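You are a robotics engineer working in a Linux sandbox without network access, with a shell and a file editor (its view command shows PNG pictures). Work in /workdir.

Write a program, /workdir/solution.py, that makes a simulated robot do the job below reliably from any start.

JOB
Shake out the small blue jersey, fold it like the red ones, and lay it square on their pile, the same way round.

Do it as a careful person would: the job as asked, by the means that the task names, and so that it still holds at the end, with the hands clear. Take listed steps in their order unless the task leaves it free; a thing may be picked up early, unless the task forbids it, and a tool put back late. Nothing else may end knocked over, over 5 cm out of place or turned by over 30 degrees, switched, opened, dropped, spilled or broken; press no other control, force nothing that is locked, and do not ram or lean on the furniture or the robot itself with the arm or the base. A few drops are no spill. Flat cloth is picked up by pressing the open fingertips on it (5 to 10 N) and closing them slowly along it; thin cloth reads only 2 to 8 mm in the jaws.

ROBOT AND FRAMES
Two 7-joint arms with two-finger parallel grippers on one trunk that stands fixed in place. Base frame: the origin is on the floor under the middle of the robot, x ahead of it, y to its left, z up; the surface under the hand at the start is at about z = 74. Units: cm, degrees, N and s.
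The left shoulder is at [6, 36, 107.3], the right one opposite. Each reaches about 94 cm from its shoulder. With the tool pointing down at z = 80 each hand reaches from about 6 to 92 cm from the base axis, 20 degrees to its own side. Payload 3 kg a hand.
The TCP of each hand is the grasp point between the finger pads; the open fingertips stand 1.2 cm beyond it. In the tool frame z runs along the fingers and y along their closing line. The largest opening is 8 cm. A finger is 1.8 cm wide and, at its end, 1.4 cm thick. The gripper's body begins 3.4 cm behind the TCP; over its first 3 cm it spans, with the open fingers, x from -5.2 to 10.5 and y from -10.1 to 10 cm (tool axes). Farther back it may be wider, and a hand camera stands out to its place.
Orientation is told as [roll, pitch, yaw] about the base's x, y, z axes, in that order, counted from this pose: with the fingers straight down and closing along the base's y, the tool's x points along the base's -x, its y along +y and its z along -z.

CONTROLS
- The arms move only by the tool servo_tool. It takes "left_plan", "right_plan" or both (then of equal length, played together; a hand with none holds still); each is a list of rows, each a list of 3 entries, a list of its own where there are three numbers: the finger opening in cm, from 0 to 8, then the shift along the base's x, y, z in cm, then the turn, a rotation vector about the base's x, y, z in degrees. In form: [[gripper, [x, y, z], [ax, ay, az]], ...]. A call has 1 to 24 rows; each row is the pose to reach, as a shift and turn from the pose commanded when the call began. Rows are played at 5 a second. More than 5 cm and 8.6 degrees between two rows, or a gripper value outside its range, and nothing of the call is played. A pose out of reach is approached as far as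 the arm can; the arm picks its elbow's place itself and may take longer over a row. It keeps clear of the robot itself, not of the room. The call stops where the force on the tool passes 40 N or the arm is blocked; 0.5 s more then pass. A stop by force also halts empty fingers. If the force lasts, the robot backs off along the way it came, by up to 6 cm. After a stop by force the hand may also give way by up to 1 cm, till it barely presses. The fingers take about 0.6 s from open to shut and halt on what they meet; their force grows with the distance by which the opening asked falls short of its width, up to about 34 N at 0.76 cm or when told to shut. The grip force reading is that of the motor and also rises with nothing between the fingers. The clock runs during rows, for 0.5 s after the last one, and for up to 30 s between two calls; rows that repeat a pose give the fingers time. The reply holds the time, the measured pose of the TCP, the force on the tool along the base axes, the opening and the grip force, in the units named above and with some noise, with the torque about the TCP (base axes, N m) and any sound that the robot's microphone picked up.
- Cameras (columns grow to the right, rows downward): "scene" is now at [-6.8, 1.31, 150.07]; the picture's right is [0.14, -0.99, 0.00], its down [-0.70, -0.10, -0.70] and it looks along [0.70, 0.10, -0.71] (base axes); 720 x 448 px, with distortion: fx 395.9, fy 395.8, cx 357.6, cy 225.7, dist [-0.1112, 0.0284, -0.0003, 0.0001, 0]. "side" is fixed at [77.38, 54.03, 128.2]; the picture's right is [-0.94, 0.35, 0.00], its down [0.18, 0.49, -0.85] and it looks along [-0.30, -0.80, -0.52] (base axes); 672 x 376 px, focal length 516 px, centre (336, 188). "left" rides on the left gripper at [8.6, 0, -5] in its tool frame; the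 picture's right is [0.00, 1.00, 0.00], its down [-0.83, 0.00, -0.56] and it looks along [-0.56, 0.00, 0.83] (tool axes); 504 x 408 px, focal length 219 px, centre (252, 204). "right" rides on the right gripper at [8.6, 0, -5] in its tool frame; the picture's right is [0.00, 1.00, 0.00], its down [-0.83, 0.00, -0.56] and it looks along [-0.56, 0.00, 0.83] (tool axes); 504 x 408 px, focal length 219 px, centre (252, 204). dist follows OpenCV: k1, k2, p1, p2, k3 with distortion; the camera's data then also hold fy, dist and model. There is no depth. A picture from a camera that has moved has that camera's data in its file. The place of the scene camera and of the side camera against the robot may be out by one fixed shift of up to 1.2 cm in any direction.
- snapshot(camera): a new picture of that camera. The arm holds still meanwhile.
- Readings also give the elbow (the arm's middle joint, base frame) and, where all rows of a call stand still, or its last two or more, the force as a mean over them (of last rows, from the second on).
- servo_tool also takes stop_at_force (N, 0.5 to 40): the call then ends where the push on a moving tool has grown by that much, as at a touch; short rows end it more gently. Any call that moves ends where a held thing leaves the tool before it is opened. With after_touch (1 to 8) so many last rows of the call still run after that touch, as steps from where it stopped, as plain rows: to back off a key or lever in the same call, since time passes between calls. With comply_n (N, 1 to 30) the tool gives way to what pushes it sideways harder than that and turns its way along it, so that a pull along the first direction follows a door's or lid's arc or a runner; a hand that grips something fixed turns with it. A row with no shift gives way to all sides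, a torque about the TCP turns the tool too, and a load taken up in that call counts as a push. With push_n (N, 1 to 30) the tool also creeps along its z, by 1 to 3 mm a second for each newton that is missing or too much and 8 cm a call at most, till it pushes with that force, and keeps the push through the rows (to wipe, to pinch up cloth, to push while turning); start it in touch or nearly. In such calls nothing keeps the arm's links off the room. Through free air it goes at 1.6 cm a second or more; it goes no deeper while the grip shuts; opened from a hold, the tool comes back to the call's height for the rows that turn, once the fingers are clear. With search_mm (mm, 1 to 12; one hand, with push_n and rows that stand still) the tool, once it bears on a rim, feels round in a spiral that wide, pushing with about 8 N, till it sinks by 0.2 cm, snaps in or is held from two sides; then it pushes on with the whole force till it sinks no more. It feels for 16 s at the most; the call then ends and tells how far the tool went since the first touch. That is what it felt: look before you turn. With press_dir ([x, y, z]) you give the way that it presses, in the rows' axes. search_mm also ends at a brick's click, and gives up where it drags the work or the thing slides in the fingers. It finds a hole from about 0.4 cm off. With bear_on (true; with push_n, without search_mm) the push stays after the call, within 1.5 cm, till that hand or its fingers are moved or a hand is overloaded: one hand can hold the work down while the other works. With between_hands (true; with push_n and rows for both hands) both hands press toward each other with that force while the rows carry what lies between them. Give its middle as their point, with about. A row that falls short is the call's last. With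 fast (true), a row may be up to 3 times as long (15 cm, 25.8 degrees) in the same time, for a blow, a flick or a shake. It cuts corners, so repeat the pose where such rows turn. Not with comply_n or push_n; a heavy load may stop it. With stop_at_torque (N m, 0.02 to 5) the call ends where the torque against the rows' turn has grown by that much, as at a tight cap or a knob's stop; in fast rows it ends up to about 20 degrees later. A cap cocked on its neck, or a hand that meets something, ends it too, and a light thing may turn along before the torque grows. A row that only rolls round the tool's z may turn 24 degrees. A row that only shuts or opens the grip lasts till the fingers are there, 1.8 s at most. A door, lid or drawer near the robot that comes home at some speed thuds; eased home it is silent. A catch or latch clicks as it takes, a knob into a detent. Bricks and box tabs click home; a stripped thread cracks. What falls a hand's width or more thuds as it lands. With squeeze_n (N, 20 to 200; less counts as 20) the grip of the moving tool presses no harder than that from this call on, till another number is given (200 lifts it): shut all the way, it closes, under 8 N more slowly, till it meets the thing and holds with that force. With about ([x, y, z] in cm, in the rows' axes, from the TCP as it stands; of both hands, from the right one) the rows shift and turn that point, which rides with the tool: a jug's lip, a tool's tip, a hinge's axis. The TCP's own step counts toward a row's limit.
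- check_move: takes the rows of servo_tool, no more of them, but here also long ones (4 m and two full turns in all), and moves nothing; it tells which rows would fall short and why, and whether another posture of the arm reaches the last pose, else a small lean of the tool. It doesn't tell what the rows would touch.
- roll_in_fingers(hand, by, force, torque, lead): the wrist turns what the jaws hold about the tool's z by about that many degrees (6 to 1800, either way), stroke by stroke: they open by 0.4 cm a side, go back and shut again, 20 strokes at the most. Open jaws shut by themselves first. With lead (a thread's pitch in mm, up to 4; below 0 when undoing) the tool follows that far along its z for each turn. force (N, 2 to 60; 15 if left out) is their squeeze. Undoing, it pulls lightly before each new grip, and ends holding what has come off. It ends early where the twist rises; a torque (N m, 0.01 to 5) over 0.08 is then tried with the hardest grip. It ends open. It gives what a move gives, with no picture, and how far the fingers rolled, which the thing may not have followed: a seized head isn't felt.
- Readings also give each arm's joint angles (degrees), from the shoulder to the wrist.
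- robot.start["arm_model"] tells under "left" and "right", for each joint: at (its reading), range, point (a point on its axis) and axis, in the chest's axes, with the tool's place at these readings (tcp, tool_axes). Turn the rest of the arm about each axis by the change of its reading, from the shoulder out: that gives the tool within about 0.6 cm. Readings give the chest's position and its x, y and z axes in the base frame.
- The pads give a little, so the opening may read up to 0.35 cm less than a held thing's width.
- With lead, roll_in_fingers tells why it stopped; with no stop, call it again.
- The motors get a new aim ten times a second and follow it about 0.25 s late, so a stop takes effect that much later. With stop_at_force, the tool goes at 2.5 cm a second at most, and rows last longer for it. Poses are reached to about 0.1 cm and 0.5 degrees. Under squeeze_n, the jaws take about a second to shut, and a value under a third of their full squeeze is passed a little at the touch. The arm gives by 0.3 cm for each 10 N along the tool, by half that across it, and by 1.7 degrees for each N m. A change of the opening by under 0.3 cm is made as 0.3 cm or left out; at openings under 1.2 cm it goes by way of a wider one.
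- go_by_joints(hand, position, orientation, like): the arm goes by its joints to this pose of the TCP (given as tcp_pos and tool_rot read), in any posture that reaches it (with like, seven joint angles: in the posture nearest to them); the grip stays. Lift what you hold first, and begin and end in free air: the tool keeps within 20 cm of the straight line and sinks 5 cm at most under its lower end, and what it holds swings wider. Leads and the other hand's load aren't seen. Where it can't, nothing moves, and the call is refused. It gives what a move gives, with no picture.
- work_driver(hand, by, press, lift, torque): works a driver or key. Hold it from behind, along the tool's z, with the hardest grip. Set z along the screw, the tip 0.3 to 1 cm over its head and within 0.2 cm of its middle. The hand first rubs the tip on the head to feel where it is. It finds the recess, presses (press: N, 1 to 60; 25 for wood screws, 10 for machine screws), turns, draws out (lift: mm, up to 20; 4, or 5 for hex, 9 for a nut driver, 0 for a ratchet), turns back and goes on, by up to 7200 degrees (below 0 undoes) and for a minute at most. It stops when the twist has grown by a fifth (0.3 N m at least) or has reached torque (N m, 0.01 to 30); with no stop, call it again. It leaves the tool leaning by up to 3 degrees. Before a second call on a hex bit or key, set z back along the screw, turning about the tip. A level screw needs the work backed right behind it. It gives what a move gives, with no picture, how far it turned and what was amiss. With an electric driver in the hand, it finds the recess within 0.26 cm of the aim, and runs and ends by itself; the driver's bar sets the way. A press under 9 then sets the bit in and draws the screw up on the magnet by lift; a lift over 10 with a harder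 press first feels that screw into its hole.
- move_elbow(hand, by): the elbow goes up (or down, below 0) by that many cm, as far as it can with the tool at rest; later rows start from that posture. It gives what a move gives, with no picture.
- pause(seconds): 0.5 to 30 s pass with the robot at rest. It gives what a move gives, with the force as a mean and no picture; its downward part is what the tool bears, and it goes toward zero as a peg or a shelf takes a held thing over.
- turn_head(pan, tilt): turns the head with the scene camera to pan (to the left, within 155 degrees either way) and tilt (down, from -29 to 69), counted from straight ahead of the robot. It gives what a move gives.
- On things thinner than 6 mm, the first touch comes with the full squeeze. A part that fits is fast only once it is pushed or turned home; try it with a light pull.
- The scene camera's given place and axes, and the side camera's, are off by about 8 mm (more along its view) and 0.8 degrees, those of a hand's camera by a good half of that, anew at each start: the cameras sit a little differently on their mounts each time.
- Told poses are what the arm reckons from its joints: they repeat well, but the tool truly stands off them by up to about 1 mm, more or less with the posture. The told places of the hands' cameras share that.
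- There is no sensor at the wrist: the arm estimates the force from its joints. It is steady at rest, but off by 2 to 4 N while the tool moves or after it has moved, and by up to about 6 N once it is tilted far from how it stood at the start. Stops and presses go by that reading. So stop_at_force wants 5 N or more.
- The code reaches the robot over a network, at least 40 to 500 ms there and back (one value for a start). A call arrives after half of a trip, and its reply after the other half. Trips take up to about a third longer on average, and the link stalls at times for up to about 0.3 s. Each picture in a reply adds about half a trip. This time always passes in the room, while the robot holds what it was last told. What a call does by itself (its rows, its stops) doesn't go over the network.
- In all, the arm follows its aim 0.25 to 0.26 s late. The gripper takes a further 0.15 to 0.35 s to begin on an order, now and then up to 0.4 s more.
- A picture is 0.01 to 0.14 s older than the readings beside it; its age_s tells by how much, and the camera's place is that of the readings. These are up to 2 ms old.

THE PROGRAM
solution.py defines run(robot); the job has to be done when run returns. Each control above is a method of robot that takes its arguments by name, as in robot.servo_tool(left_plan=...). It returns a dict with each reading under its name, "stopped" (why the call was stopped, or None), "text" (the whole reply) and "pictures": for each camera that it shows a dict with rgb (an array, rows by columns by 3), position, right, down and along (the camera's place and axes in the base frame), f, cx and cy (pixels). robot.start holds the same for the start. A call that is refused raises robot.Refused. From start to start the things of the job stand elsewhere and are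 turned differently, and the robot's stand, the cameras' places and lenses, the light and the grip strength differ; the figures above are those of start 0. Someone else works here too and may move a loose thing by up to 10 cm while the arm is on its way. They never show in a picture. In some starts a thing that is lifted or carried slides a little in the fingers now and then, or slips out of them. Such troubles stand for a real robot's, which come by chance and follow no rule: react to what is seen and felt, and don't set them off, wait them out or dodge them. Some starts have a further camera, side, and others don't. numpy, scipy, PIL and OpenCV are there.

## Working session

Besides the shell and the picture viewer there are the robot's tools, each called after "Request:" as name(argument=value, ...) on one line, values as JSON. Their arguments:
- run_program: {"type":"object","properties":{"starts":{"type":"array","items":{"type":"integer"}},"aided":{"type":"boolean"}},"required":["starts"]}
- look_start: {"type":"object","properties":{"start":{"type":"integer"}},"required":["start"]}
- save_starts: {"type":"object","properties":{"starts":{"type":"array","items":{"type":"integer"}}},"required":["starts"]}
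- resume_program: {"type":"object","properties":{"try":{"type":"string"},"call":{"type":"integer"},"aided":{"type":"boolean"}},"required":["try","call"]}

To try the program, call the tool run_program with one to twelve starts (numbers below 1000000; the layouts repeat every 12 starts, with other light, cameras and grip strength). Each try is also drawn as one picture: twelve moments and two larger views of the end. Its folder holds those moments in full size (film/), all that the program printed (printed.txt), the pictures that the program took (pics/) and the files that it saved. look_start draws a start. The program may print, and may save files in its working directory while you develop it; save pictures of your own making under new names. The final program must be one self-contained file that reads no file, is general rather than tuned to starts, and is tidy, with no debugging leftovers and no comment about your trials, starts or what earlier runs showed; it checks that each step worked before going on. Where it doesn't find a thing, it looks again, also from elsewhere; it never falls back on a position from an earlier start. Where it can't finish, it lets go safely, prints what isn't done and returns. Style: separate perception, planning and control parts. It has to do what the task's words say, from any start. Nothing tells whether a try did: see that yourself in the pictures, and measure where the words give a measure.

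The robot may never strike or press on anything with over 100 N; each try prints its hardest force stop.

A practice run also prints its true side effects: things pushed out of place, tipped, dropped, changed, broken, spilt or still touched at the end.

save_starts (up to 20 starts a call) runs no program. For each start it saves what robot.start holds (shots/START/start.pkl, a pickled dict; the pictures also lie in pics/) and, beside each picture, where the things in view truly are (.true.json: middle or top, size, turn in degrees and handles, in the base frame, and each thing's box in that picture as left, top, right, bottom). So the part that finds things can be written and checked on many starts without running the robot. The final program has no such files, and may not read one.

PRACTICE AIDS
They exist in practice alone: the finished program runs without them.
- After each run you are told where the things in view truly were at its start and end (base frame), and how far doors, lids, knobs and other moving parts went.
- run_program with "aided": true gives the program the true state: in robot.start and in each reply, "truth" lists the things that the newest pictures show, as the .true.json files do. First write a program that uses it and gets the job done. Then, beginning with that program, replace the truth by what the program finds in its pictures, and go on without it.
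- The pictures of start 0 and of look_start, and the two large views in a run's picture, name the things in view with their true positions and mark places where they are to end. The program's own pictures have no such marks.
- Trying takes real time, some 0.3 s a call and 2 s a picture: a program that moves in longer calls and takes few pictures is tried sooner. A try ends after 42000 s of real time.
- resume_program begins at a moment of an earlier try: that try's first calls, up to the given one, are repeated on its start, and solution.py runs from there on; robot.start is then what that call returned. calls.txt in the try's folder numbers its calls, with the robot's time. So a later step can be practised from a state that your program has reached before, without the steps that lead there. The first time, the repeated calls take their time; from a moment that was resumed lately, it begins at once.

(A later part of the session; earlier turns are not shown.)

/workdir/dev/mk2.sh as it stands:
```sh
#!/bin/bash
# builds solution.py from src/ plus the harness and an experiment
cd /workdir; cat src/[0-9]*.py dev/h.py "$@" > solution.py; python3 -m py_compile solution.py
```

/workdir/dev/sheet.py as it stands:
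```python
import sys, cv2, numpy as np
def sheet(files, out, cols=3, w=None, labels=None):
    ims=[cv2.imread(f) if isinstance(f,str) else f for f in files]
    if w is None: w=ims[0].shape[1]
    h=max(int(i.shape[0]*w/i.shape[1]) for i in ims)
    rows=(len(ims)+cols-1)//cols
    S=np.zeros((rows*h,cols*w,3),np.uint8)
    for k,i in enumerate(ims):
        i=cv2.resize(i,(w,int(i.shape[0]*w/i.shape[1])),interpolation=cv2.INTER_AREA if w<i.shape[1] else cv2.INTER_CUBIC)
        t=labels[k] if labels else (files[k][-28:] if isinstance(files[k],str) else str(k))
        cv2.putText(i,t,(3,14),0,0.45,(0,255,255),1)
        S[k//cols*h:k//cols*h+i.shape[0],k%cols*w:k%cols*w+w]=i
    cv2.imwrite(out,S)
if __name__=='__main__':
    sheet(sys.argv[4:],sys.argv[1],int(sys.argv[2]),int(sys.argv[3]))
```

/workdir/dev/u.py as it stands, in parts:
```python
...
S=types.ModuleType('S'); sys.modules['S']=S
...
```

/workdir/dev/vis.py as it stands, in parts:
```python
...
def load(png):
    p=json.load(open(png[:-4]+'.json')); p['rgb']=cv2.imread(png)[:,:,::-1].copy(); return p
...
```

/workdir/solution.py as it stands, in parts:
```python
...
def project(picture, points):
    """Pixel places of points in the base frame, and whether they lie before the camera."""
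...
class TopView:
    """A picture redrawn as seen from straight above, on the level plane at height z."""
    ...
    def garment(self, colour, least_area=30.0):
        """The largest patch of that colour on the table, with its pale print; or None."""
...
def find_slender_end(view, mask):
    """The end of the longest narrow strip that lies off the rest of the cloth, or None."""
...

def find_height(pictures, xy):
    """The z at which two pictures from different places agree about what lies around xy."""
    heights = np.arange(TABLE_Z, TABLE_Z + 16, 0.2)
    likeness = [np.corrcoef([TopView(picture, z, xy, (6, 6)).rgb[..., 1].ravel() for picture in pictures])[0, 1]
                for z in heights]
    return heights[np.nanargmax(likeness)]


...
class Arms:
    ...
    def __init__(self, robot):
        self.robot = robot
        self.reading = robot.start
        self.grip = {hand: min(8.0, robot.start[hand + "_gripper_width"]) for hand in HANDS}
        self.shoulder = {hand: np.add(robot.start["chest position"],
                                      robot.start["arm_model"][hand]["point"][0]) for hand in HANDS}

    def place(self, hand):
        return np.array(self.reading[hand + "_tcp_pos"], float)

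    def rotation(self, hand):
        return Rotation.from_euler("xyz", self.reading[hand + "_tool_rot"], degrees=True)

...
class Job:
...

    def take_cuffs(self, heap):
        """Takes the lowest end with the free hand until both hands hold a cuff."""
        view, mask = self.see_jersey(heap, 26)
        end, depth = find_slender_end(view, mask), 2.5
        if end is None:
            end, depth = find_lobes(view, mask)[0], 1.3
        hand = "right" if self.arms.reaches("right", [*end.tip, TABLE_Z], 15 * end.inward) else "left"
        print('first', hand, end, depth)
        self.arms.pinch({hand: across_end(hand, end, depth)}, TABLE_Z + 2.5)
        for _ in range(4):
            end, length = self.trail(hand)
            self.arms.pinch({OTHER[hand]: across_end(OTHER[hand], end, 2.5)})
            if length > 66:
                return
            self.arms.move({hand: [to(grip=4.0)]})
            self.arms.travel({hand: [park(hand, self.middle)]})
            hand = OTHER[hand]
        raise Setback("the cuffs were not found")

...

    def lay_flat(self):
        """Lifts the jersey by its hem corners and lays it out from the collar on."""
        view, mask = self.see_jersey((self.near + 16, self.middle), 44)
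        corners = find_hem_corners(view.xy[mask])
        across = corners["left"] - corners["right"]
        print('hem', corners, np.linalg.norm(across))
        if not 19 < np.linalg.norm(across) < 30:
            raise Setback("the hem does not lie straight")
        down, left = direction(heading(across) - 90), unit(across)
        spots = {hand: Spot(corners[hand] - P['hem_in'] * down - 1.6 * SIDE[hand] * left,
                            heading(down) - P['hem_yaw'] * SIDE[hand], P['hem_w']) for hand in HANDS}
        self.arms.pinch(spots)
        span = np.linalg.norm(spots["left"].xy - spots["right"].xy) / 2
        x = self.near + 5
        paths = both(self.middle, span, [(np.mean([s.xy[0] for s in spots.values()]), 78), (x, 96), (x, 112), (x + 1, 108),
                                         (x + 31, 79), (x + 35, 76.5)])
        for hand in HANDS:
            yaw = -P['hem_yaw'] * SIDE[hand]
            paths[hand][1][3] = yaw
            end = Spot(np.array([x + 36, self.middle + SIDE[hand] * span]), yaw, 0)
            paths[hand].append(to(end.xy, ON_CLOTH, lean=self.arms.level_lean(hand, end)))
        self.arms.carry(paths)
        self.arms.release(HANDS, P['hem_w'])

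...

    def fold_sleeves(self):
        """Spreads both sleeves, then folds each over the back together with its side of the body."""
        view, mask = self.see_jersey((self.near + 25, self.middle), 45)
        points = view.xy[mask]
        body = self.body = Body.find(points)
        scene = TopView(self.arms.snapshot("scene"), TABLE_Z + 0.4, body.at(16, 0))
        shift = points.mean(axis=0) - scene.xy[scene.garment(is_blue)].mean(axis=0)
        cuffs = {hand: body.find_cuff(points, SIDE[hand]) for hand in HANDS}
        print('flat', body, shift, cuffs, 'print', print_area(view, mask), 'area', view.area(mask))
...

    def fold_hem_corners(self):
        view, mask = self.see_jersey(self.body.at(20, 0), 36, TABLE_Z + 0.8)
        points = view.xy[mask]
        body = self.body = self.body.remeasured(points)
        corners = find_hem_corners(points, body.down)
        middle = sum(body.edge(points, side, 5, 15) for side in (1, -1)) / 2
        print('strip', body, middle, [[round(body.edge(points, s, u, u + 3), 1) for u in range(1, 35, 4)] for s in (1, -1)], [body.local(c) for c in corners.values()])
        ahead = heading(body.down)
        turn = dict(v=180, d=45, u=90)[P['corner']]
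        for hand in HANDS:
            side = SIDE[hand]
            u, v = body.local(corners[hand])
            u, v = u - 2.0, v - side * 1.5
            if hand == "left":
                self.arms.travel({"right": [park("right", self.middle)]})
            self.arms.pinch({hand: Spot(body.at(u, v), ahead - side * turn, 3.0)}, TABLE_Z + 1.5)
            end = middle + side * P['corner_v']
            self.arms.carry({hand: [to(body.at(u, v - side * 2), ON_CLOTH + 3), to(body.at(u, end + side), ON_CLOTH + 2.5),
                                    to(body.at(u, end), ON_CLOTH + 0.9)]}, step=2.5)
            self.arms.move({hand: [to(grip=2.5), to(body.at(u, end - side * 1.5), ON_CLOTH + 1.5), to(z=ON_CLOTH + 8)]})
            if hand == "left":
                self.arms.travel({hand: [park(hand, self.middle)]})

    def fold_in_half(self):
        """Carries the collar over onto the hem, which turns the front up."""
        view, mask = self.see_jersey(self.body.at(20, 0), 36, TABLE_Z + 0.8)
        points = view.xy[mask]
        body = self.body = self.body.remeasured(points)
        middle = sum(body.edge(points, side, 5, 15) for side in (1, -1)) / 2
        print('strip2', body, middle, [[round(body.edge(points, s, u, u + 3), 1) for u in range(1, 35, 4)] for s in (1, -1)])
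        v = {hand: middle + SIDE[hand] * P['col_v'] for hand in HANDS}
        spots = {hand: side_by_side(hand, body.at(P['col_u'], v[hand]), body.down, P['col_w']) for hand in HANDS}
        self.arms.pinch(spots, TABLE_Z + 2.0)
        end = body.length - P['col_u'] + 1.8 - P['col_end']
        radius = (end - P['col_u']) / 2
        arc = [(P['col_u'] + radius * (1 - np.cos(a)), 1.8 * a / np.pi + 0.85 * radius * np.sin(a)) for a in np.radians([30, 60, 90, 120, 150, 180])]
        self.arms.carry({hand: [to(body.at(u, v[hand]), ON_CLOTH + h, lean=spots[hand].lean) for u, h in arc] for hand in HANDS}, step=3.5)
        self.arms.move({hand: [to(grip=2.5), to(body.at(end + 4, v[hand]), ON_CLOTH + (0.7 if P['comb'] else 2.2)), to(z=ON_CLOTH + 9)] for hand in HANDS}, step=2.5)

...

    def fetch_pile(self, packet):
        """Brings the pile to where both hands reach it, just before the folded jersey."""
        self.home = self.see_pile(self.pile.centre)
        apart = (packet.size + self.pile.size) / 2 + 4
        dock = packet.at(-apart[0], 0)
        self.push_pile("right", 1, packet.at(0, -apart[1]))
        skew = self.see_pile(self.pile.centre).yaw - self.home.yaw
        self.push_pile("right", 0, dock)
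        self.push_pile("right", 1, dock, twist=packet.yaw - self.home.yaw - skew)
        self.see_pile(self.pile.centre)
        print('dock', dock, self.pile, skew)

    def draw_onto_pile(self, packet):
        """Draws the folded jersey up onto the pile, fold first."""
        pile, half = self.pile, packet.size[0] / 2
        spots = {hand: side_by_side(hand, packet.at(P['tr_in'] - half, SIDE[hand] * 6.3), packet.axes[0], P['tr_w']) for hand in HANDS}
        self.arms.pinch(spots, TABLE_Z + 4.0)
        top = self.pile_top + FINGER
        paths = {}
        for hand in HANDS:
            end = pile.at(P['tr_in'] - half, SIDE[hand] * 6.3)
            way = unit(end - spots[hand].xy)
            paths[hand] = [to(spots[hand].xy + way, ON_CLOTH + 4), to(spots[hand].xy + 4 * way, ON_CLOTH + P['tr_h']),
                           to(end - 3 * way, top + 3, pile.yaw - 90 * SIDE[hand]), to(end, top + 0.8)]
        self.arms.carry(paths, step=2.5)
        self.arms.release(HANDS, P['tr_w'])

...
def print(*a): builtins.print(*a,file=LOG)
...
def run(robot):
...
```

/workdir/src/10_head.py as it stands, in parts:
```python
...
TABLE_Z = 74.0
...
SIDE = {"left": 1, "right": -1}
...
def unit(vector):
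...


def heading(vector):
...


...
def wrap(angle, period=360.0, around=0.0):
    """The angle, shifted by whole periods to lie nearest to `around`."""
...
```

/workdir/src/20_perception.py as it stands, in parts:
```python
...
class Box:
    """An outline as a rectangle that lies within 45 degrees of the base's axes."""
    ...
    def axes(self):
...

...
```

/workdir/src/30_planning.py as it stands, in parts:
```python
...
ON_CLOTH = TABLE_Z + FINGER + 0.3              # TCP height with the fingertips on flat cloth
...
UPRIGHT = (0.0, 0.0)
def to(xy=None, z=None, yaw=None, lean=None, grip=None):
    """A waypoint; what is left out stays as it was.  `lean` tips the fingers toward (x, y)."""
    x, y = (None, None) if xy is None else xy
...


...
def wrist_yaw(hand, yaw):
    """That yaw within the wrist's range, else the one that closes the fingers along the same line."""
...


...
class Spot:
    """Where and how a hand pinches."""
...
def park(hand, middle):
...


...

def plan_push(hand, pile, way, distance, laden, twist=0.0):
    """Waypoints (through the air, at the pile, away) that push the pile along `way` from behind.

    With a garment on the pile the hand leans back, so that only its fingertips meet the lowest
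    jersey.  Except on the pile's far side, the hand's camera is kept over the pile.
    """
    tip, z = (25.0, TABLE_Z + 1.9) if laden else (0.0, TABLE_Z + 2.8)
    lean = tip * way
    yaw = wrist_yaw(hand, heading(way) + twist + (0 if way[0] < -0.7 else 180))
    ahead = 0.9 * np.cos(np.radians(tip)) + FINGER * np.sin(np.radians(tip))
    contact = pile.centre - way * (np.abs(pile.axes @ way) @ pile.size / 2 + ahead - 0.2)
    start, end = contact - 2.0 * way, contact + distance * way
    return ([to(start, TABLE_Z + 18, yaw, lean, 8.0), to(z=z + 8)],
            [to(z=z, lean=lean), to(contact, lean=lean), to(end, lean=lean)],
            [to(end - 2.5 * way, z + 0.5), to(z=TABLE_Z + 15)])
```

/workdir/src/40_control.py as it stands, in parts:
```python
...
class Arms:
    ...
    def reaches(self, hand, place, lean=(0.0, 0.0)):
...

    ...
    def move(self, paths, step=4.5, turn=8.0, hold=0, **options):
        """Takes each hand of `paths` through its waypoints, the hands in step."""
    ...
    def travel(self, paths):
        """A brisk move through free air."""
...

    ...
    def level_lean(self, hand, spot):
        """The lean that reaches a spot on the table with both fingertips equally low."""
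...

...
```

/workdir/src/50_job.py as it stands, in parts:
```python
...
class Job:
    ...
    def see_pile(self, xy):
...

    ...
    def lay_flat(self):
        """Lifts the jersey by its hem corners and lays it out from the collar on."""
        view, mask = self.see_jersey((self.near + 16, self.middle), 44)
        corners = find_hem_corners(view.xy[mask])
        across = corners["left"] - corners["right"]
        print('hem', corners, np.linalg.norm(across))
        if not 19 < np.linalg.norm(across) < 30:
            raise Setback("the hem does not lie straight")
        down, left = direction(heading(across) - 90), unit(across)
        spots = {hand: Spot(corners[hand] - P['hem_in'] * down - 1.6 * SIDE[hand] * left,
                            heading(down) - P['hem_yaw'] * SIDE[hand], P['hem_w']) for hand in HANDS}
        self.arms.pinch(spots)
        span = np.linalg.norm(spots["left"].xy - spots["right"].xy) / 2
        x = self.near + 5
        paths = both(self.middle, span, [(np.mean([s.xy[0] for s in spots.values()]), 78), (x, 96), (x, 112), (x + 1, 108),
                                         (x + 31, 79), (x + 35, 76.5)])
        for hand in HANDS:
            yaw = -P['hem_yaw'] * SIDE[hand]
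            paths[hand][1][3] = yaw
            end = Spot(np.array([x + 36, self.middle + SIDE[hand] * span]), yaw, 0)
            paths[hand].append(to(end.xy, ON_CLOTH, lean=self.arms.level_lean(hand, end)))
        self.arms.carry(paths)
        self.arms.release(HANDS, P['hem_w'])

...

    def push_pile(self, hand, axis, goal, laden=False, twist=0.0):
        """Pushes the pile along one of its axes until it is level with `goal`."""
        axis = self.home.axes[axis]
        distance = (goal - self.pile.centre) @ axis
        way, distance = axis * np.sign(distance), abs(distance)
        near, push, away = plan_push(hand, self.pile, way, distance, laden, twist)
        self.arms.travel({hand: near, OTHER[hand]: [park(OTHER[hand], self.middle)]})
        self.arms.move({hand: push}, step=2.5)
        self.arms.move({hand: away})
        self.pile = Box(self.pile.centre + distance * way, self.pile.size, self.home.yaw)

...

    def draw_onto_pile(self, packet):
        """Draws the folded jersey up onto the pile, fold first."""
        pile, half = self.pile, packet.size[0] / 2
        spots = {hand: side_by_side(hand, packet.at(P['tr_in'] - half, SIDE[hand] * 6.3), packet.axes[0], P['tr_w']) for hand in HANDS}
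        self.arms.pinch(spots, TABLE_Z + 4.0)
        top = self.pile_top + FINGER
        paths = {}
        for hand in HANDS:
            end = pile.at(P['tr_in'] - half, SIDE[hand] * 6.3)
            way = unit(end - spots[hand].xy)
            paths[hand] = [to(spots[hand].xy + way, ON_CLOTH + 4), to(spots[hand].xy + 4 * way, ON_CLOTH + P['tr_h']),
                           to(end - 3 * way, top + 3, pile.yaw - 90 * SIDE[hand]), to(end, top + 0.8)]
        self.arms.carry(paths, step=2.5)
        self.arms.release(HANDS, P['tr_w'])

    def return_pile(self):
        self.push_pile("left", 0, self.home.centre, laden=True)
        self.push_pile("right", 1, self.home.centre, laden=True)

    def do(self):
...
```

```bash
cd /workdir; cat > dev/mock.py <<'EOF'
"""kinematic dry run: cloth is a polygon chosen by the calling method"""
import sys,pickle,inspect,os,numpy as np,cv2
from scipy.spatial.transform import Rotation as R
os.makedirs('/tmp/mock',exist_ok=True); os.chdir('/tmp/mock')
if os.path.exists('log.txt'): os.remove('log.txt')
import types; M=types.ModuleType('M'); sys.modules['M']=M
exec(compile(open('/workdir/solution.py').read(),'solution.py','exec'),M.__dict__)
PILE={0:(67.5,-40.6),1:(62.5,-35.6),2:(67.5,-50.6),3:(67.5,-40.6),4:(72.5,-40.6),5:(72.5,-50.6),6:(67.5,-35.6),7:(67.5,-40.6),8:(67.5,-50.6),9:(62.5,-35.6),10:(67.5,-40.6),11:(72.5,-50.6)}
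def rect(c,a,b): return [(c[0]-a,c[1]-b),(c[0]+a,c[1]-b),(c[0]+a,c[1]+b),(c[0]-a,c[1]+b)]
class Robot:
    class Refused(Exception): pass
    def __init__(s,k):
        s.start=pickle.load(open(f'/workdir/shots/{k}/start.pkl','rb')); s.st=dict(s.start); s.t=0; s.k=k; s.n=0
        s.scene=pickle.load(open('/workdir/shots/0/start.pkl','rb'))['pictures']['scene']; s.pile=np.array(PILE[k])
    def reply(s,stopped=None):
        s.t+=0.85; r=dict(s.st); r.update(time=s.t,stopped=stopped,pictures={}); return r
    def job(s):
        names=[];j=None
        for f in inspect.stack(0):
            names.append(f.function)
            if isinstance(f.frame.f_locals.get('self'),M.Job): j=f.frame.f_locals['self']
        return names,j
    def servo_tool(s,fast=False,stop_at_force=None,**k):
        stop=None
        for h in ('left','right'):
            pl=k.get(h+'_plan')
            if not pl: continue
            assert len(pl)<=24
            p0=np.array(s.st[h+'_tcp_pos']); r0=R.from_euler('xyz',s.st[h+'_tool_rot'],degrees=True); a=np.zeros(3); b=R.identity(); n=0
            for g,d,t in pl:
                n+=1; assert 0<=g<=8
                t=R.from_rotvec(t,degrees=True)
                assert np.linalg.norm(d-a)<=(15 if fast else 5),('step',d,a); assert np.degrees((t*b.inv()).magnitude())<=(25.8 if fast else 8.6),('turn',np.degrees((t*b.inv()).magnitude()))
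                a=np.array(d); b=t
                if stop_at_force and (p0+a)[2]<75.6: stop='touch'; break
                assert (p0+a)[2]>74.8,('low',p0+a)
            s.st[h+'_tcp_pos']=list(p0+a); s.st[h+'_tool_rot']=list((b*r0).as_euler('xyz',degrees=True)); s.st[h+'_gripper_width']=max(g,.5)
        s.t+=n*.2; return s.reply(stop)
    def turn_head(s,**k): s.t+=1; return s.reply()
    def pause(s,seconds): s.t+=seconds; return s.reply()
    def snapshot(s,camera):
        names,j=s.job(); s.t+=.5
        if camera in('scene','side'): pic=dict(s.scene); pic.pop('dist',0)
        else:
            r=R.from_euler('xyz',s.st[camera+'_tool_rot'],degrees=True).as_matrix()@np.diag([-1,1,-1])
            pic=dict(position=np.array(s.st[camera+'_tcp_pos'])+r@[8.6,0,-5],right=r@[0,1,0],down=r@[-.83,0,-.56],along=r@[-.56,0,.83],f=219,cx=252,cy=204,rgb=np.zeros((408,504,3)))
        im=np.zeros(pic['rgb'].shape,np.uint8); im[:]=(90,90,90)
        def poly(p,z,c):
            p=np.array(p,float); p=np.concatenate([np.linspace(p[i],p[(i+1)%len(p)],20) for i in range(len(p))])
            u,v,ok=M.project(pic,np.c_[p,np.full(len(p),z)]); cv2.fillPoly(im,[(np.c_[u,v][ok]*16).astype(np.int32)],c,cv2.LINE_AA,4)
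        m=j.middle if j else 0; P0=np.array(PILE[s.k]); poly(rect(P0+(-2,41),35,60),74,(140,103,62))
        pile=j.pile.centre if j and j.pile is not None and j.home is not None else P0
        poly(rect(pile,8.8,8.8),78.6,(150,40,35)); poly(rect(pile,2,3),78.6,(200,190,180))
        has=lambda *n:any(x in names for x in n); B=(50,70,110); x=44
        sym=lambda pts:[(x+u,m+v) for u,v in pts]+[(x+u,m-v) for u,v in pts[::-1]]
        if has('draw_onto_pile'): s.n=1
        if has('trail'):
            h=[h for h in('left','right') if s.st[h+'_gripper_width']<1][0]; y=s.st[h+'_tcp_pos'][1]; poly(rect((52,y-np.sign(y-m)*12),2.5,10),74.4,B)
        elif has('take_cuffs','survey','first_hold'): poly([(62,-8),(78,-6),(72,12),(60,6),(61,2),(59.5,0),(61.5,-2)],74.4,B)
        elif has('lay_flat'): poly(rect((49,m),11,12.5),74.4,B)
        elif has('fold_sleeves','see_flat') and camera!='scene' or has('fold_sleeves','see_flat') and not any(s.st[h+'_gripper_width']<1 for h in('left','right')): poly(sym([(0,5.5),(4.5,14),(-8,20),(-6,24.5),(13,17),(15,14),(36,12.5)]),74.4,B)
        elif has('fold_sleeves','fold_hem_corners','fold_in_half','fold_sleeve'): poly(sym([(0,5.5),(2,9),(28,9),(36,11)]),74.4,B)
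        elif s.n or (j and j.home is not None and np.linalg.norm(pile-P0)<3 and not has('fetch_pile')): poly(rect(pile,9,9),80.5,B); poly(rect(pile,2,3),80.5,(200,190,180))
        else: poly(rect((x+27,m),9,9),75,B); poly(rect((x+27,m),2,3),75,(200,190,180))
        pic['rgb']=im; return dict(pictures={camera:pic})
for k in map(int,sys.argv[1:]):
    r=Robot(k); old=r.servo_tool
    def st(**kw):
        if 'draw_onto_pile' in r.job()[0]: r.n=1
        return old(**kw)
    r.servo_tool=st; M.run(r); print(k,'t',round(r.t))
EOF
time python3 dev/mock.py 0 1 2 4 5 9 11; grep -v "^  #" /tmp/mock/log.txt | cut -c1-200 | head -90
python3 - <<'EOF'
exec(open('/workdir/dev/u.py').read())
for i in range(12):
    for f in sorted(glob.glob(f'/workdir/keep/009/{i}/*right.png'))[:1]:
        p=load(f); v=S.TopView(p,74.4,p['position'][:2]); m=v.garment(S.is_blue); print(i,S.find_slender_end(v,m),end='; ')
EOF
```

```text
0 t 223
1 t 222
2 t 238
4 t 176
5 t 226
9 t 222
11 t 225
(90, 'along', (26, 1), 'v', 'A', 'a')
STAGE survey
survey Box(centre=array([ 67.4, -40.6]), size=array([18.8, 19. ]), yaw=0.0) 78.60000000000007 3.8778504157319844 38.0
STAGE take_cuffs
first right End(tip=array([60.4, -0.1]), inward=array([1. , 0.1])) 1.3
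trail 54 22.000000000000476 End(tip=array([51.9, -2.1]), inward=array([-0., -1.]))
STAGE shake_out
STAGE lay_flat
hem {'left': array([59.8, 16.1]), 'right': array([59.8, -8.3])} 24.35000000000035
STAGE fold_sleeves
flat Body(collar=array([44.2,  3.9]), down=array([ 1., -0.]), length=np.float64(35.80003722722505)) [-0.1 -0. ] {'left': End(tip=array([37.1, 26.1]), inward=array([ 0.9, -0.4])), 'right': End(tip=arra
fold left 4.0 8.781564304036074 9.693000000000131
fold right 4.0 9.021110851836873 10.604435695964188
STAGE fold_hem_corners
strip Body(collar=array([44.4,  3.9]), down=array([ 1., -0.]), length=np.float64(35.39952834493975)) -0.00987081973455517 [[8.8, 8.8, 8.8, 8.8, 8.8, 8.8, 8.8, 9.6, 10.6], [-8.8, -8.8, -8.8, -8.8, -8.8
STAGE fold_in_half
strip2 Body(collar=array([44.4,  3.9]), down=array([ 1., -0.]), length=np.float64(35.399528344939746)) -0.010062486137182525 [[8.8, 8.8, 8.8, 8.8, 8.8, 8.8, 8.8, 9.6, 10.6], [-8.8, -8.8, -8.8, -8.8, -
packet Box(centre=array([71. ,  3.9]), size=array([18.2, 18. ]), yaw=0.0) fill 0.979533694955308 print 25.880000000000006
STAGE fetch_pile
dock [48.6  3.9] Box(centre=array([48.6,  3.9]), size=array([18.8, 18.8]), yaw=0.0) 0.0
packet Box(centre=array([70.9,  3.9]), size=array([18.2, 18. ]), yaw=0.0) fill 0.979533694955308 print 25.880000000000006
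STAGE draw_onto_pile
packet Box(centre=array([48.6,  3.9]), size=array([18.8, 18.8]), yaw=0.0) fill 0.9795978817014607 print 25.880000000000006
STAGE return_pile
Traceback (most recent call last):
  File "solution.py", line 879, in run
    stage(j.return_pile)
    ~~~~~^^^^^^^^^^^^^^^
  File "solution.py", line 862, in stage
    print('STAGE',f.__name__); return f(*x)
                                      ~^^^^
  File "solution.py", line 801, in return_pile
    self.push_pile("right", 1, self.home.centre, laden=True)
    ~~~~~~~~~~~~~~^^^^^^^^^^^^^^^^^^^^^^^^^^^^^^^^^^^^^^^^^^
  File "solution.py", line 768, in push_pile
    self.arms.move({hand: push}, step=2.5)
    ~~~~~~~~~~~~~~^^^^^^^^^^^^^^^^^^^^^^^^
  File "solution.py", line 435, in move
    goal[hand][4:6] = self.lean_to_reach(hand, goal[hand][:3], goal[hand][4:6])
                      ~~~~~~~~~~~~~~~~~~^^^^^^^^^^^^^^^^^^^^^^^^^^^^^^^^^^^^^^^
  File "solution.py", line 424, in lean_to_reach
    raise Setback(f"the {hand} hand cannot reach {np.round(place)}")
M.Setback: the right hand cannot reach [67. 16. 76.]

(45, 'across', (26, 1), 'd', 'B', 'b')
STAGE survey
survey Box(centre=array([ 62.5, -35.6]), size=array([18.8, 19. ]), yaw=0.0) 78.60000000000007 8.853273839900972 38.0
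STAGE take_cuffs
first right End(tip=array([60.4, -0.1]), inward=array([1. , 0.1])) 1.3
trail 54 22.000000000000483 End(tip=array([51.9,  2.9]), inward=array([-0., -1.]))
STAGE shake_out
STAGE lay_flat
hem {'left': array([59.8, 21. ]), 'right': array([59.8, -3.3])} 24.350000000000342
STAGE fold_sleeves
flat Body(collar=array([44.2,  8.9]), down=array([ 1., -0.]), length=np.float64(35.80003722722505)) [-0.1  0. ] {'left': End(tip=array([37.1, 31.1]), inward=array([ 0.9, -0.4])), 'right': End(tip=arra
fold left 4.0 8.795202788174016 9.693000000000131
fold right 4.0 9.005555703672666 10.590797211826246
STAGE fold_hem_corners
strip Body(collar=array([44.4,  8.9]), down=array([ 1., -0.]), length=np.float64(35.39952834493975)) -0.00987081973455517 [[8.8, 8.8, 8.8, 8.8, 8.8, 8.8, 8.8, 9.6, 10.6], [-8.8, -8.8, -8.8, -8.8, -8.8
STAGE fold_in_half
strip2 Body(collar=array([44.4,  8.9]), down=array([ 1., -0.]), length=np.float64(35.399528344939746)) -0.010062486137181637 [[8.8, 8.8, 8.8, 8.8, 8.8, 8.8, 8.8, 9.6, 10.6], [-8.8, -8.8, -8.8, -8.8, -
packet Box(centre=array([71. ,  8.9]), size=array([18.2, 18. ]), yaw=0.0) fill 0.9795336949553082 print 25.880000000000006
STAGE fetch_pile
dock [48.6  8.9] Box(centre=array([48.6,  8.9]), size=array([18.8, 18.8]), yaw=0.0) 0.0
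packet Box(centre=array([70.9,  8.9]), size=array([18.2, 18. ]), yaw=0.0) fill 0.979533694955308 print 25.880000000000006
STAGE draw_onto_pile
packet Box(centre=array([48.6,  8.9]), size=array([18.8, 18.8]), yaw=0.0) fill 0.9795978817014607 print 25.880000000000006
STAGE return_pile
Traceback (most recent call last):
  File "solution.py", line 879, in run
    stage(j.return_pile)
    ~~~~~^^^^^^^^^^^^^^^
  File "solution.py", line 862, in stage
    print('STAGE',f.__name__); return f(*x)
                                      ~^^^^
  File "solution.py", line 801, in return_pile
    self.push_pile("right", 1, self.home.centre, laden=True)
    ~~~~~~~~~~~~~~^^^^^^^^^^^^^^^^^^^^^^^^^^^^^^^^^^^^^^^^^^
  File "solution.py", line 768, in push_pile
    self.arms.move({hand: push}, step=2.5)
    ~~~~~~~~~~~~~~^^^^^^^^^^^^^^^^^^^^^^^^
  File "solution.py", line 435, in move
    goal[hand][4:6] = self.lean_to_reach(hand, goal[hand][:3], goal[hand][4:6])
                      ~~~~~~~~~~~~~~~~~~^^^^^^^^^^^^^^^^^^^^^^^^^^^^^^^^^^^^^^^
  File "solution.py", line 424, in lean_to_reach
    raise Setback(f"the {hand} hand cannot reach {np.round(place)}")
M.Setback: the right hand cannot reach [62. 21. 76.]

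(90, 'along', (24, 4), 'u', 'C', 'c')
STAGE survey
0 None; 1 None; 2 None; 3 None; 4 None; 5 None; 6 None; 7 None; 8 None; 9 None; 10 None; 11 None; 
real	0m23.267s
user	0m20.252s
sys	0m3.547s
```

```bash
cd /workdir; python3 - <<'EOF'
p='src/30_planning.py'; s=open(p).read()
i=s.index('def plan_push')
s=s[:i]+'''def plan_push(hand, pile, way, shift, laden, reaches, twist=0.0):
    """Waypoints (through the air, at the pile, away) that push the pile by `shift`.

    Both open fingers bear on the side that faces away from `way`, and steer it through an S-bend
    where the shift is partly sideways.  With a garment on the pile the hand leans back, so that
    only its fingertips meet the lowest jersey.  Except on the pile's far side, the hand's camera
    is kept over the pile.
    """
    z = TABLE_Z + (1.9 if laden else 2.8)
    yaw = wrist_yaw(hand, heading(way) + twist + (0 if way[0] < -0.7 else 180))
    behind = np.abs(pile.axes @ way) @ pile.size / 2 + (1.1 if laden else 0.7)
    ahead = shift @ way
    aside = shift - ahead * way

    def at(share, gap=0.0, rise=0.0):
        course = unit(ahead * way + aside * np.pi / 2 * np.sin(np.pi * share))
        xy = pile.centre + share * ahead * way + aside * (1 - np.cos(np.pi * share)) / 2 - (behind + gap) * course
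        tip = 25.0 if laden else 0.0
        while tip > 15 and not reaches(hand, [*xy, z + rise], tip * course):
            tip -= 1
        return to(xy, z + rise, yaw + wrap(heading(course) - heading(way)), tip * course, 8.0)

    return ([at(0, 2.0, 16), at(0, 2.0, 8)],
            [at(0, 2.0)] + [at(share) for share in np.linspace(0, 1, int(ahead / 1.6) + 2)],
            [at(1, 2.5, 0.5), at(1, 2.5, 13)])
'''
open(p,'w').write(s)
p='src/50_job.py'; s=open(p).read()
i=s.index('    def push_pile'); j=s.index('    def draw_onto_pile')
s=s[:i]+'''    def push_pile(self, way, shift, laden=False, twist=0.0):
        near, push, away = plan_push("right", self.pile, way, shift, laden, self.arms.reaches, twist)
        self.arms.travel({"right": near, "left": [park("left", self.middle + 8)]})
        self.arms.move({"right": push}, step=3.0)
        self.arms.move({"right": away})
        self.pile = Box(self.pile.centre + shift, self.pile.size, self.home.yaw)

    def push_straight(self, axis, goal, **options):
        """Pushes the pile along one of its axes until it is level with `goal`."""
        axis = self.home.axes[axis]
        shift = ((goal - self.pile.centre) @ axis) * axis
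        self.push_pile(unit(shift), shift, **options)

    def fetch_pile(self, packet):
        """Brings the pile to where both hands reach it, just before the folded jersey."""
        self.home = self.see_pile(self.pile.centre)
        apart = (packet.size + self.pile.size) / 2 + 4
        dock = packet.at(-apart[0], 0)
        self.push_straight(1, packet.at(0, -apart[1]))
        skew = self.see_pile(self.pile.centre).yaw - self.home.yaw
        self.push_straight(0, dock)
        self.push_straight(1, dock, twist=packet.yaw - self.home.yaw - skew)
        self.see_pile(self.pile.centre)
        print('dock', dock, self.pile, skew)

'''+s[j:]
s=s.replace('''        self.push_pile("left", 0, self.home.centre, laden=True)
        self.push_pile("right", 1, self.home.centre, laden=True)
''','''        self.push_pile(-self.home.axes[1], self.home.centre - self.pile.centre, laden=True)
''')
open(p,'w').write(s)
EOF
dev/mk2.sh dev/e10.py; python3 dev/mock.py 0 1 2 3 4 5 6 7 8 9 10 11; grep -A12 "Traceback\|SETBACK" /tmp/mock/log.txt | cut -c1-200 | head -60
```

```text
0 t 232
1 t 232
2 t 235
3 t 234
4 t 176
5 t 236
6 t 234
7 t 230
8 t 235
9 t 231
10 t 233
11 t 235
SETBACK the right hand cannot reach [81. -7. 75.]
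  #42 t=64.6 r=15 n=1 L [58.  14.5 75.1] [  0.   0. -90.] F[0. 0. 0.] w4.0 g0.0 J[ 13.   3.   6. 112.  -0.  65.  18.] E[ 15.  33. 138.] R [58.  -6.7 75.1] [ 0.  0. 90.] F[0. 0. 0.] w4.0 g0.0 J[ 13. -1
  #43 t=66.4 r=15 n=5 L [58.  14.5 95. ] [  0.   0. -90.] F[0. 0. 0.] w4.0 g0.0 J[ 13.   3.   6. 112.  -0.  65.  18.] E[ 15.  33. 138.] R [58.  -6.7 95. ] [ 0.  0. 90.] F[0. 0. 0.] w4.0 g0.0 J[ 13. -1
  #44 t=68.3 r=15 n=5 L [ 52.   39.9 106. ] [  0.   0. -90.] F[0. 0. 0.] w4.0 g0.0 J[ 13.   3.   6. 112.  -0.  65.  18.] E[ 15.  33. 138.] R [ 52.  -26.1 106. ] [ 0.  0. 90.] F[0. 0. 0.] w4.0 g0.0 J[ 
  #45 snap scene
STAGE take_cuffs
  #46 t=70.8 r=15 n=6 L [ 52.   39.9 106. ] [  0.   0. -90.] F[0. 0. 0.] w4.0 g0.0 J[ 13.   3.   6. 112.  -0.  65.  18.] E[ 15.  33. 138.] R [63.6  3.9 92.4] [   0.   20. -180.] F[0. 0. 0.] w8.0 g0.0 
  #47 snap right
first right End(tip=array([60.9,  5.8]), inward=array([ 0.9, -0.5])) 1.3
  #48 t=74.6 r=15 n=12 R [62.   5.1 85.5] [  0.   0. -30.] F[0. 0. 0.] w3.5 g0.0 J[ 13. -10.   6. 140.   1.  50.  17.] E[  8. -35. 140.] 
  #49 t=75.8 r=15 n=2 R [62.   5.1 78.2] [  0.   0. -30.] F[0. 0. 0.] w3.5 g0.0 J[ 13. -10.   6. 140.   1.  50.  17.] E[  8. -35. 140.] 
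  #50 t=77.9 r=15 n=8 R [62.   5.1 75.4] [  0.   0. -30.] F[0. 0. 0.] w3.5 g0.0 J[ 13. -10.   6. 140.   1.  50.  17.] E[  8. -35. 140.] touch
  #51 t=79.1 r=15 n=2 R [62.   5.1 75.2] [  0.   0. -30.] F[0. 0. 0.] w0.5 g0.0 J[ 13. -10.   6. 140.   1.  50.  17.] E[  8. -35. 140.] 
--
SETBACK the right hand cannot reach [81. -7. 75.]
  #75 t=121.0 r=16 n=1 L [58.  14.5 75.1] [  0.   0. -90.] F[0. 0. 0.] w4.0 g0.0 J[ 13.   3.   6. 112.  -0.  65.  18.] E[ 15.  33. 138.] R [58.  -6.7 75.1] [ 0.  0. 90.] F[0. 0. 0.] w4.0 g0.0 J[ 13. -
  #76 t=122.8 r=16 n=5 L [58.  14.5 95. ] [  0.   0. -90.] F[0. 0. 0.] w4.0 g0.0 J[ 13.   3.   6. 112.  -0.  65.  18.] E[ 15.  33. 138.] R [58.  -6.7 95. ] [ 0.  0. 90.] F[0. 0. 0.] w4.0 g0.0 J[ 13. -
  #77 t=124.7 r=16 n=5 L [ 52.   39.9 106. ] [  0.   0. -90.] F[0. 0. 0.] w4.0 g0.0 J[ 13.   3.   6. 112.  -0.  65.  18.] E[ 15.  33. 138.] R [ 52.  -26.1 106. ] [ 0.  0. 90.] F[0. 0. 0.] w4.0 g0.0 J[
  #78 snap scene
STAGE take_cuffs
  #79 t=127.2 r=16 n=6 L [ 52.   39.9 106. ] [  0.   0. -90.] F[0. 0. 0.] w4.0 g0.0 J[ 13.   3.   6. 112.  -0.  65.  18.] E[ 15.  33. 138.] R [63.6  3.9 92.4] [   0.   20. -180.] F[0. 0. 0.] w8.0 g0.0
  #80 snap right
first right End(tip=array([60.9,  5.8]), inward=array([ 0.9, -0.5])) 1.3
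  #81 t=131.0 r=16 n=12 R [62.   5.1 85.5] [  0.   0. -30.] F[0. 0. 0.] w3.5 g0.0 J[ 13. -10.   6. 140.   1.  50.  17.] E[  8. -35. 140.] 
  #82 t=132.2 r=16 n=2 R [62.   5.1 78.2] [  0.   0. -30.] F[0. 0. 0.] w3.5 g0.0 J[ 13. -10.   6. 140.   1.  50.  17.] E[  8. -35. 140.] 
  #83 t=134.3 r=16 n=8 R [62.   5.1 75.4] [  0.   0. -30.] F[0. 0. 0.] w3.5 g0.0 J[ 13. -10.   6. 140.   1.  50.  17.] E[  8. -35. 140.] touch
  #84 t=135.5 r=16 n=2 R [62.   5.1 75.2] [  0.   0. -30.] F[0. 0. 0.] w0.5 g0.0 J[ 13. -10.   6. 140.   1.  50.  17.] E[  8. -35. 140.] 
--
SETBACK the right hand cannot reach [81. -7. 75.]
Traceback (most recent call last):
  File "solution.py", line 878, in run
    stage(j.take_cuffs,heap); stage(j.shake_out); stage(j.lay_flat); stage(j.fold_sleeves)
                                                  ~~~~~^^^^^^^^^^^^
  File "solution.py", line 873, in stage
    print('STAGE',f.__name__); return f(*x)
                                      ~^^^^
  File "solution.py", line 671, in lay_flat
    paths[hand].append(to(end.xy, ON_CLOTH, lean=self.arms.level_lean(hand, end)))
                                                 ~~~~~~~~~~~~~~~~~~~~^^^^^^^^^^^
  File "solution.py", line 491, in level_lean
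    return self.lean_to_reach(hand, np.array([*spot.xy, TABLE_Z + FINGER]), spot.lean, way)
           ~~~~~~~~~~~~~~~~~~^^^^^^^^^^^^^^^^^^^^^^^^^^^^^^^^^^^^^^^^^^^^^^^^^^^^^^^^^^^^^^
```

```bash
cd /workdir; python3 - <<'EOF'
p='src/50_job.py'; s=open(p).read()
s=s.replace('''            end = Spot(np.array([x + 36, self.middle + SIDE[hand] * span]), yaw, 0)
            paths[hand].append(to(end.xy, ON_CLOTH, lean=self.arms.level_lean(hand, end)))
''','''            paths[hand].append(to((x + 36, self.middle + SIDE[hand] * span), ON_CLOTH + 0.6, lean=UPRIGHT))
''').replace("(x + 35, 76.5)","(x + 35, 76.8)")
open(p,'w').write(s)
EOF
dev/mk2.sh dev/e10.py; python3 dev/mock.py 4 9 11; grep "Traceback\|SETBACK" /tmp/mock/log.txt | cut -c1-200 | head; grep "^  #" /tmp/mock/log.txt | sed 's/ F\[[^]]*\]//g; s/ J\[[^]]*\] E\[[^]]*\]//g; s/ r=[0-9]*//; s/ g0.0//g' | sed -n '44,112p' | grep -v snap | cut -c1-140
```

```text
4 t 231
9 t 231
11 t 235
  #44 t=71.1 n=3 L [81.4 14.5 83.1] [  0.   0. -90.] w3.0 R [81.4 -6.7 83.1] [-7. -3. 90.] w3.0 
  #45 t=73.4 n=7 L [ 52.   39.9 106. ] [  0.   0. -90.] w3.0 R [ 59.    3.9 111.4] [  0.  20. 180.] w8.0 
  #48 t=77.0 n=9 L [39.4 25.1 84.5] [  0.   0. -25.] w3.5 R [ 39.4 -17.3  84.5] [ 0.  0. 25.] w3.5 
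  #49 t=78.3 n=2 L [39.4 25.1 77.2] [  0.   0. -25.] w3.5 R [ 39.4 -17.3  77.2] [ 0.  0. 25.] w3.5 
  #50 t=79.9 n=6 L [39.4 25.1 75.3] [  0.   0. -25.] w3.5 touch
  #51 t=81.5 n=6 R [ 39.4 -17.3  75.3] [ 0.  0. 25.] w3.5 touch
  #52 t=82.8 n=2 L [39.4 25.1 75.1] [  0.   0. -25.] w0.5 R [ 39.4 -17.3  75.1] [ 0.  0. 25.] w0.5 
  #53 t=86.4 n=14 L [65.6 36.2 77.5] [   0.    0. -122.] w0.5 R [ 65.6 -28.4  77.5] [  0.   0. 122.] w0.5 
  #55 t=90.8 n=15 L [65.6 -0.1 80.5] [  0.   0. -90.] w0.5 
  #58 t=93.2 n=3 L [68.2 -0.1 77. ] [  0.   0. -90.] w0.5 
  #60 t=95.2 n=3 L [68.2 -0.1 84. ] [  0.   0. -90.] w3.5 
  #61 t=97.4 n=7 L [ 52.   39.9 106. ] [  0.   0. -90.] w3.5 
  #62 t=101.3 n=15 R [65.6  7.9 80.5] [ 0.  0. 90.] w0.5 
  #65 t=103.7 n=3 R [68.2  7.9 77. ] [ 0.  0. 90.] w0.5 
  #67 t=105.7 n=3 R [68.2  7.9 84. ] [ 0.  0. 90.] w3.5 
  #68 t=107.7 n=6 L [ 52.   39.9 106. ] [  0.   0. -90.] w3.5 R [ 57.8   3.9 102.4] [   0.   20. -180.] w8.0 
  #70 t=110.3 n=6 R [ 52.  -26.1 106. ] [ 0. -0. 90.] w8.0 
  #71 t=112.3 n=6 L [77.5 12.8 84.5] [  0.   0. -45.] w3.0 
  #72 t=113.6 n=2 L [77.5 12.8 77.2] [  0.   0. -45.] w3.0 
  #73 t=115.2 n=6 L [77.5 12.8 75.3] [  0.   0. -45.] w3.0 touch
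  #74 t=116.5 n=2 L [77.5 12.8 75.1] [  0.   0. -45.] w0.5 
  #75 t=118.1 n=4 L [77.5  8.9 76.4] [  0.   0. -45.] w0.5 
  #77 t=120.3 n=4 L [77.5  7.4 83.5] [  0.   0. -45.] w2.5 
  #78 t=122.5 n=7 L [ 52.   39.9 106. ] [  0.   0. -90.] w2.5 
  #79 t=124.6 n=6 R [77.6 -5.  84.5] [ 0.  0. 45.] w3.0 
  #80 t=125.8 n=2 R [77.6 -5.  77.2] [ 0.  0. 45.] w3.0 
  #81 t=127.5 n=6 R [77.6 -5.  75.3] [ 0.  0. 45.] w3.0 touch
  #82 t=128.7 n=2 R [77.6 -5.  75.1] [ 0.  0. 45.] w0.5 
  #83 t=130.4 n=4 R [77.6 -1.1 76.4] [-1. -3. 45.] w0.5 
  #85 t=132.5 n=4 R [77.6  0.4 83.5] [-2. -5. 45.] w2.5 
  #86 t=135.0 n=8 L [ 52.   39.9 106. ] [  0.   0. -90.] w2.5 R [ 58.    3.9 102.4] [   0.   20. -180.] w8.0 
  #88 t=137.5 n=6 L [46.2 10.2 85. ] [ -0. -10. -90.] w3.0 R [46.2 -2.4 85. ] [  0. -10.  90.] w3.0 
  #89 t=138.8 n=2 L [46.2 10.2 77.7] [  0. -10. -90.] w3.0 R [46.2 -2.4 77.7] [  0. -10.  90.] w3.0 
  #90 t=140.6 n=7 L [46.2 10.2 75.3] [  0. -10. -90.] w3.0 touch
  #91 t=142.5 n=7 R [46.2 -2.4 75.3] [  0. -10.  90.] w3.0 touch
  #92 t=143.7 n=2 L [46.2 10.2 75.1] [  0. -10. -90.] w0.5 R [46.2 -2.4 75.1] [  0. -10.  90.] w0.5 
  #93 t=148.0 n=17 L [78.3 10.2 77.3] [ -0. -10. -90.] w0.5 R [78.3 -2.4 77.3] [  0. -10.  90.] w0.5 
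  #95 t=150.5 n=6 L [82.3 10.2 84.5] [  3. -11. -90.] w2.5 R [82.3 -2.4 84.5] [-10. -14.  91.] w2.5 
  #96 t=152.8 n=7 L [ 52.   39.9 106. ] [  0.   0. -90.] w2.5 R [64.6  3.9 98.4] [ -0.  20. 180.] w8.0 
  #99 t=155.8 n=6 L [ 52.   39.9 106. ] [  0.   0. -90.] w2.5 R [ 66.1 -40.6 100.4] [  0.  20. 180.] w8.0 
  #101 t=160.4 n=16 L [ 52.   47.9 106. ] [  0.   0. -90.] w2.5 R [ 72.5 -52.7  84.8] [  0.   0. -90.] w8.0 
  #102 t=164.8 n=18 R [ 72.5 -28.6  76.8] [  0.   0. -90.] w8.0 
  #103 t=166.5 n=4 R [ 72.5 -31.1  89.8] [  0.   0. -90.] w8.0 
  #104 t=170.3 n=15 L [ 52.   39.9 106. ] [  0.   0. -90.] w2.5 R [ 66.1 -18.5 100.4] [  0.  20. 180.] w8.0 
  #106 t=172.7 n=5 L [ 52.   47.9 106. ] [  0.   0. -90.] w2.5 R [ 84.6 -18.5  84.8] [ -1.   4. 180.] w8.0 
  #107 t=177.3 n=19 R [ 58.7 -18.5  76.8] [  0.   0. 180.] w8.0 
  #108 t=179.0 n=4 R [ 61.2 -18.5  89.8] [  0.   0. 180.] w8.0 
  #109 t=183.0 n=16 L [ 52.   47.9 106. ] [  0.   0. -90.] w2.5 R [ 48.6 -30.6  84.8] [  0.   0. -90.] w8.0 
  #110 t=187.5 n=18 R [48.6 -6.2 76.8] [  0.   0. -90.] w8.0 
  #111 t=189.1 n=4 R [48.6 -8.7 89.8] [  0.   0. -90.] w8.0 
  #112 t=193.0 n=15 L [ 52.   39.9 106. ] [  0.   0. -90.] w2.5 R [ 42.2   3.9 100.4] [  0.  20. 180.] w8.0 
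```

```bash
cd /workdir; python3 - <<'EOF'
p='src/30_planning.py'; s=open(p).read()
s=s.replace("return ([at(0, 2.0, 16), at(0, 2.0, 8)],","return ([at(0, -6.0, 17), at(0, 2.0, 9)],")
open(p,'w').write(s)
EOF
dev/mk2.sh dev/e10.py; python3 dev/mock.py 1 5; grep "Traceback\|SETBACK" /tmp/mock/log.txt | cut -c1-200 | head
```

```text
1 t 232
5 t 236
```

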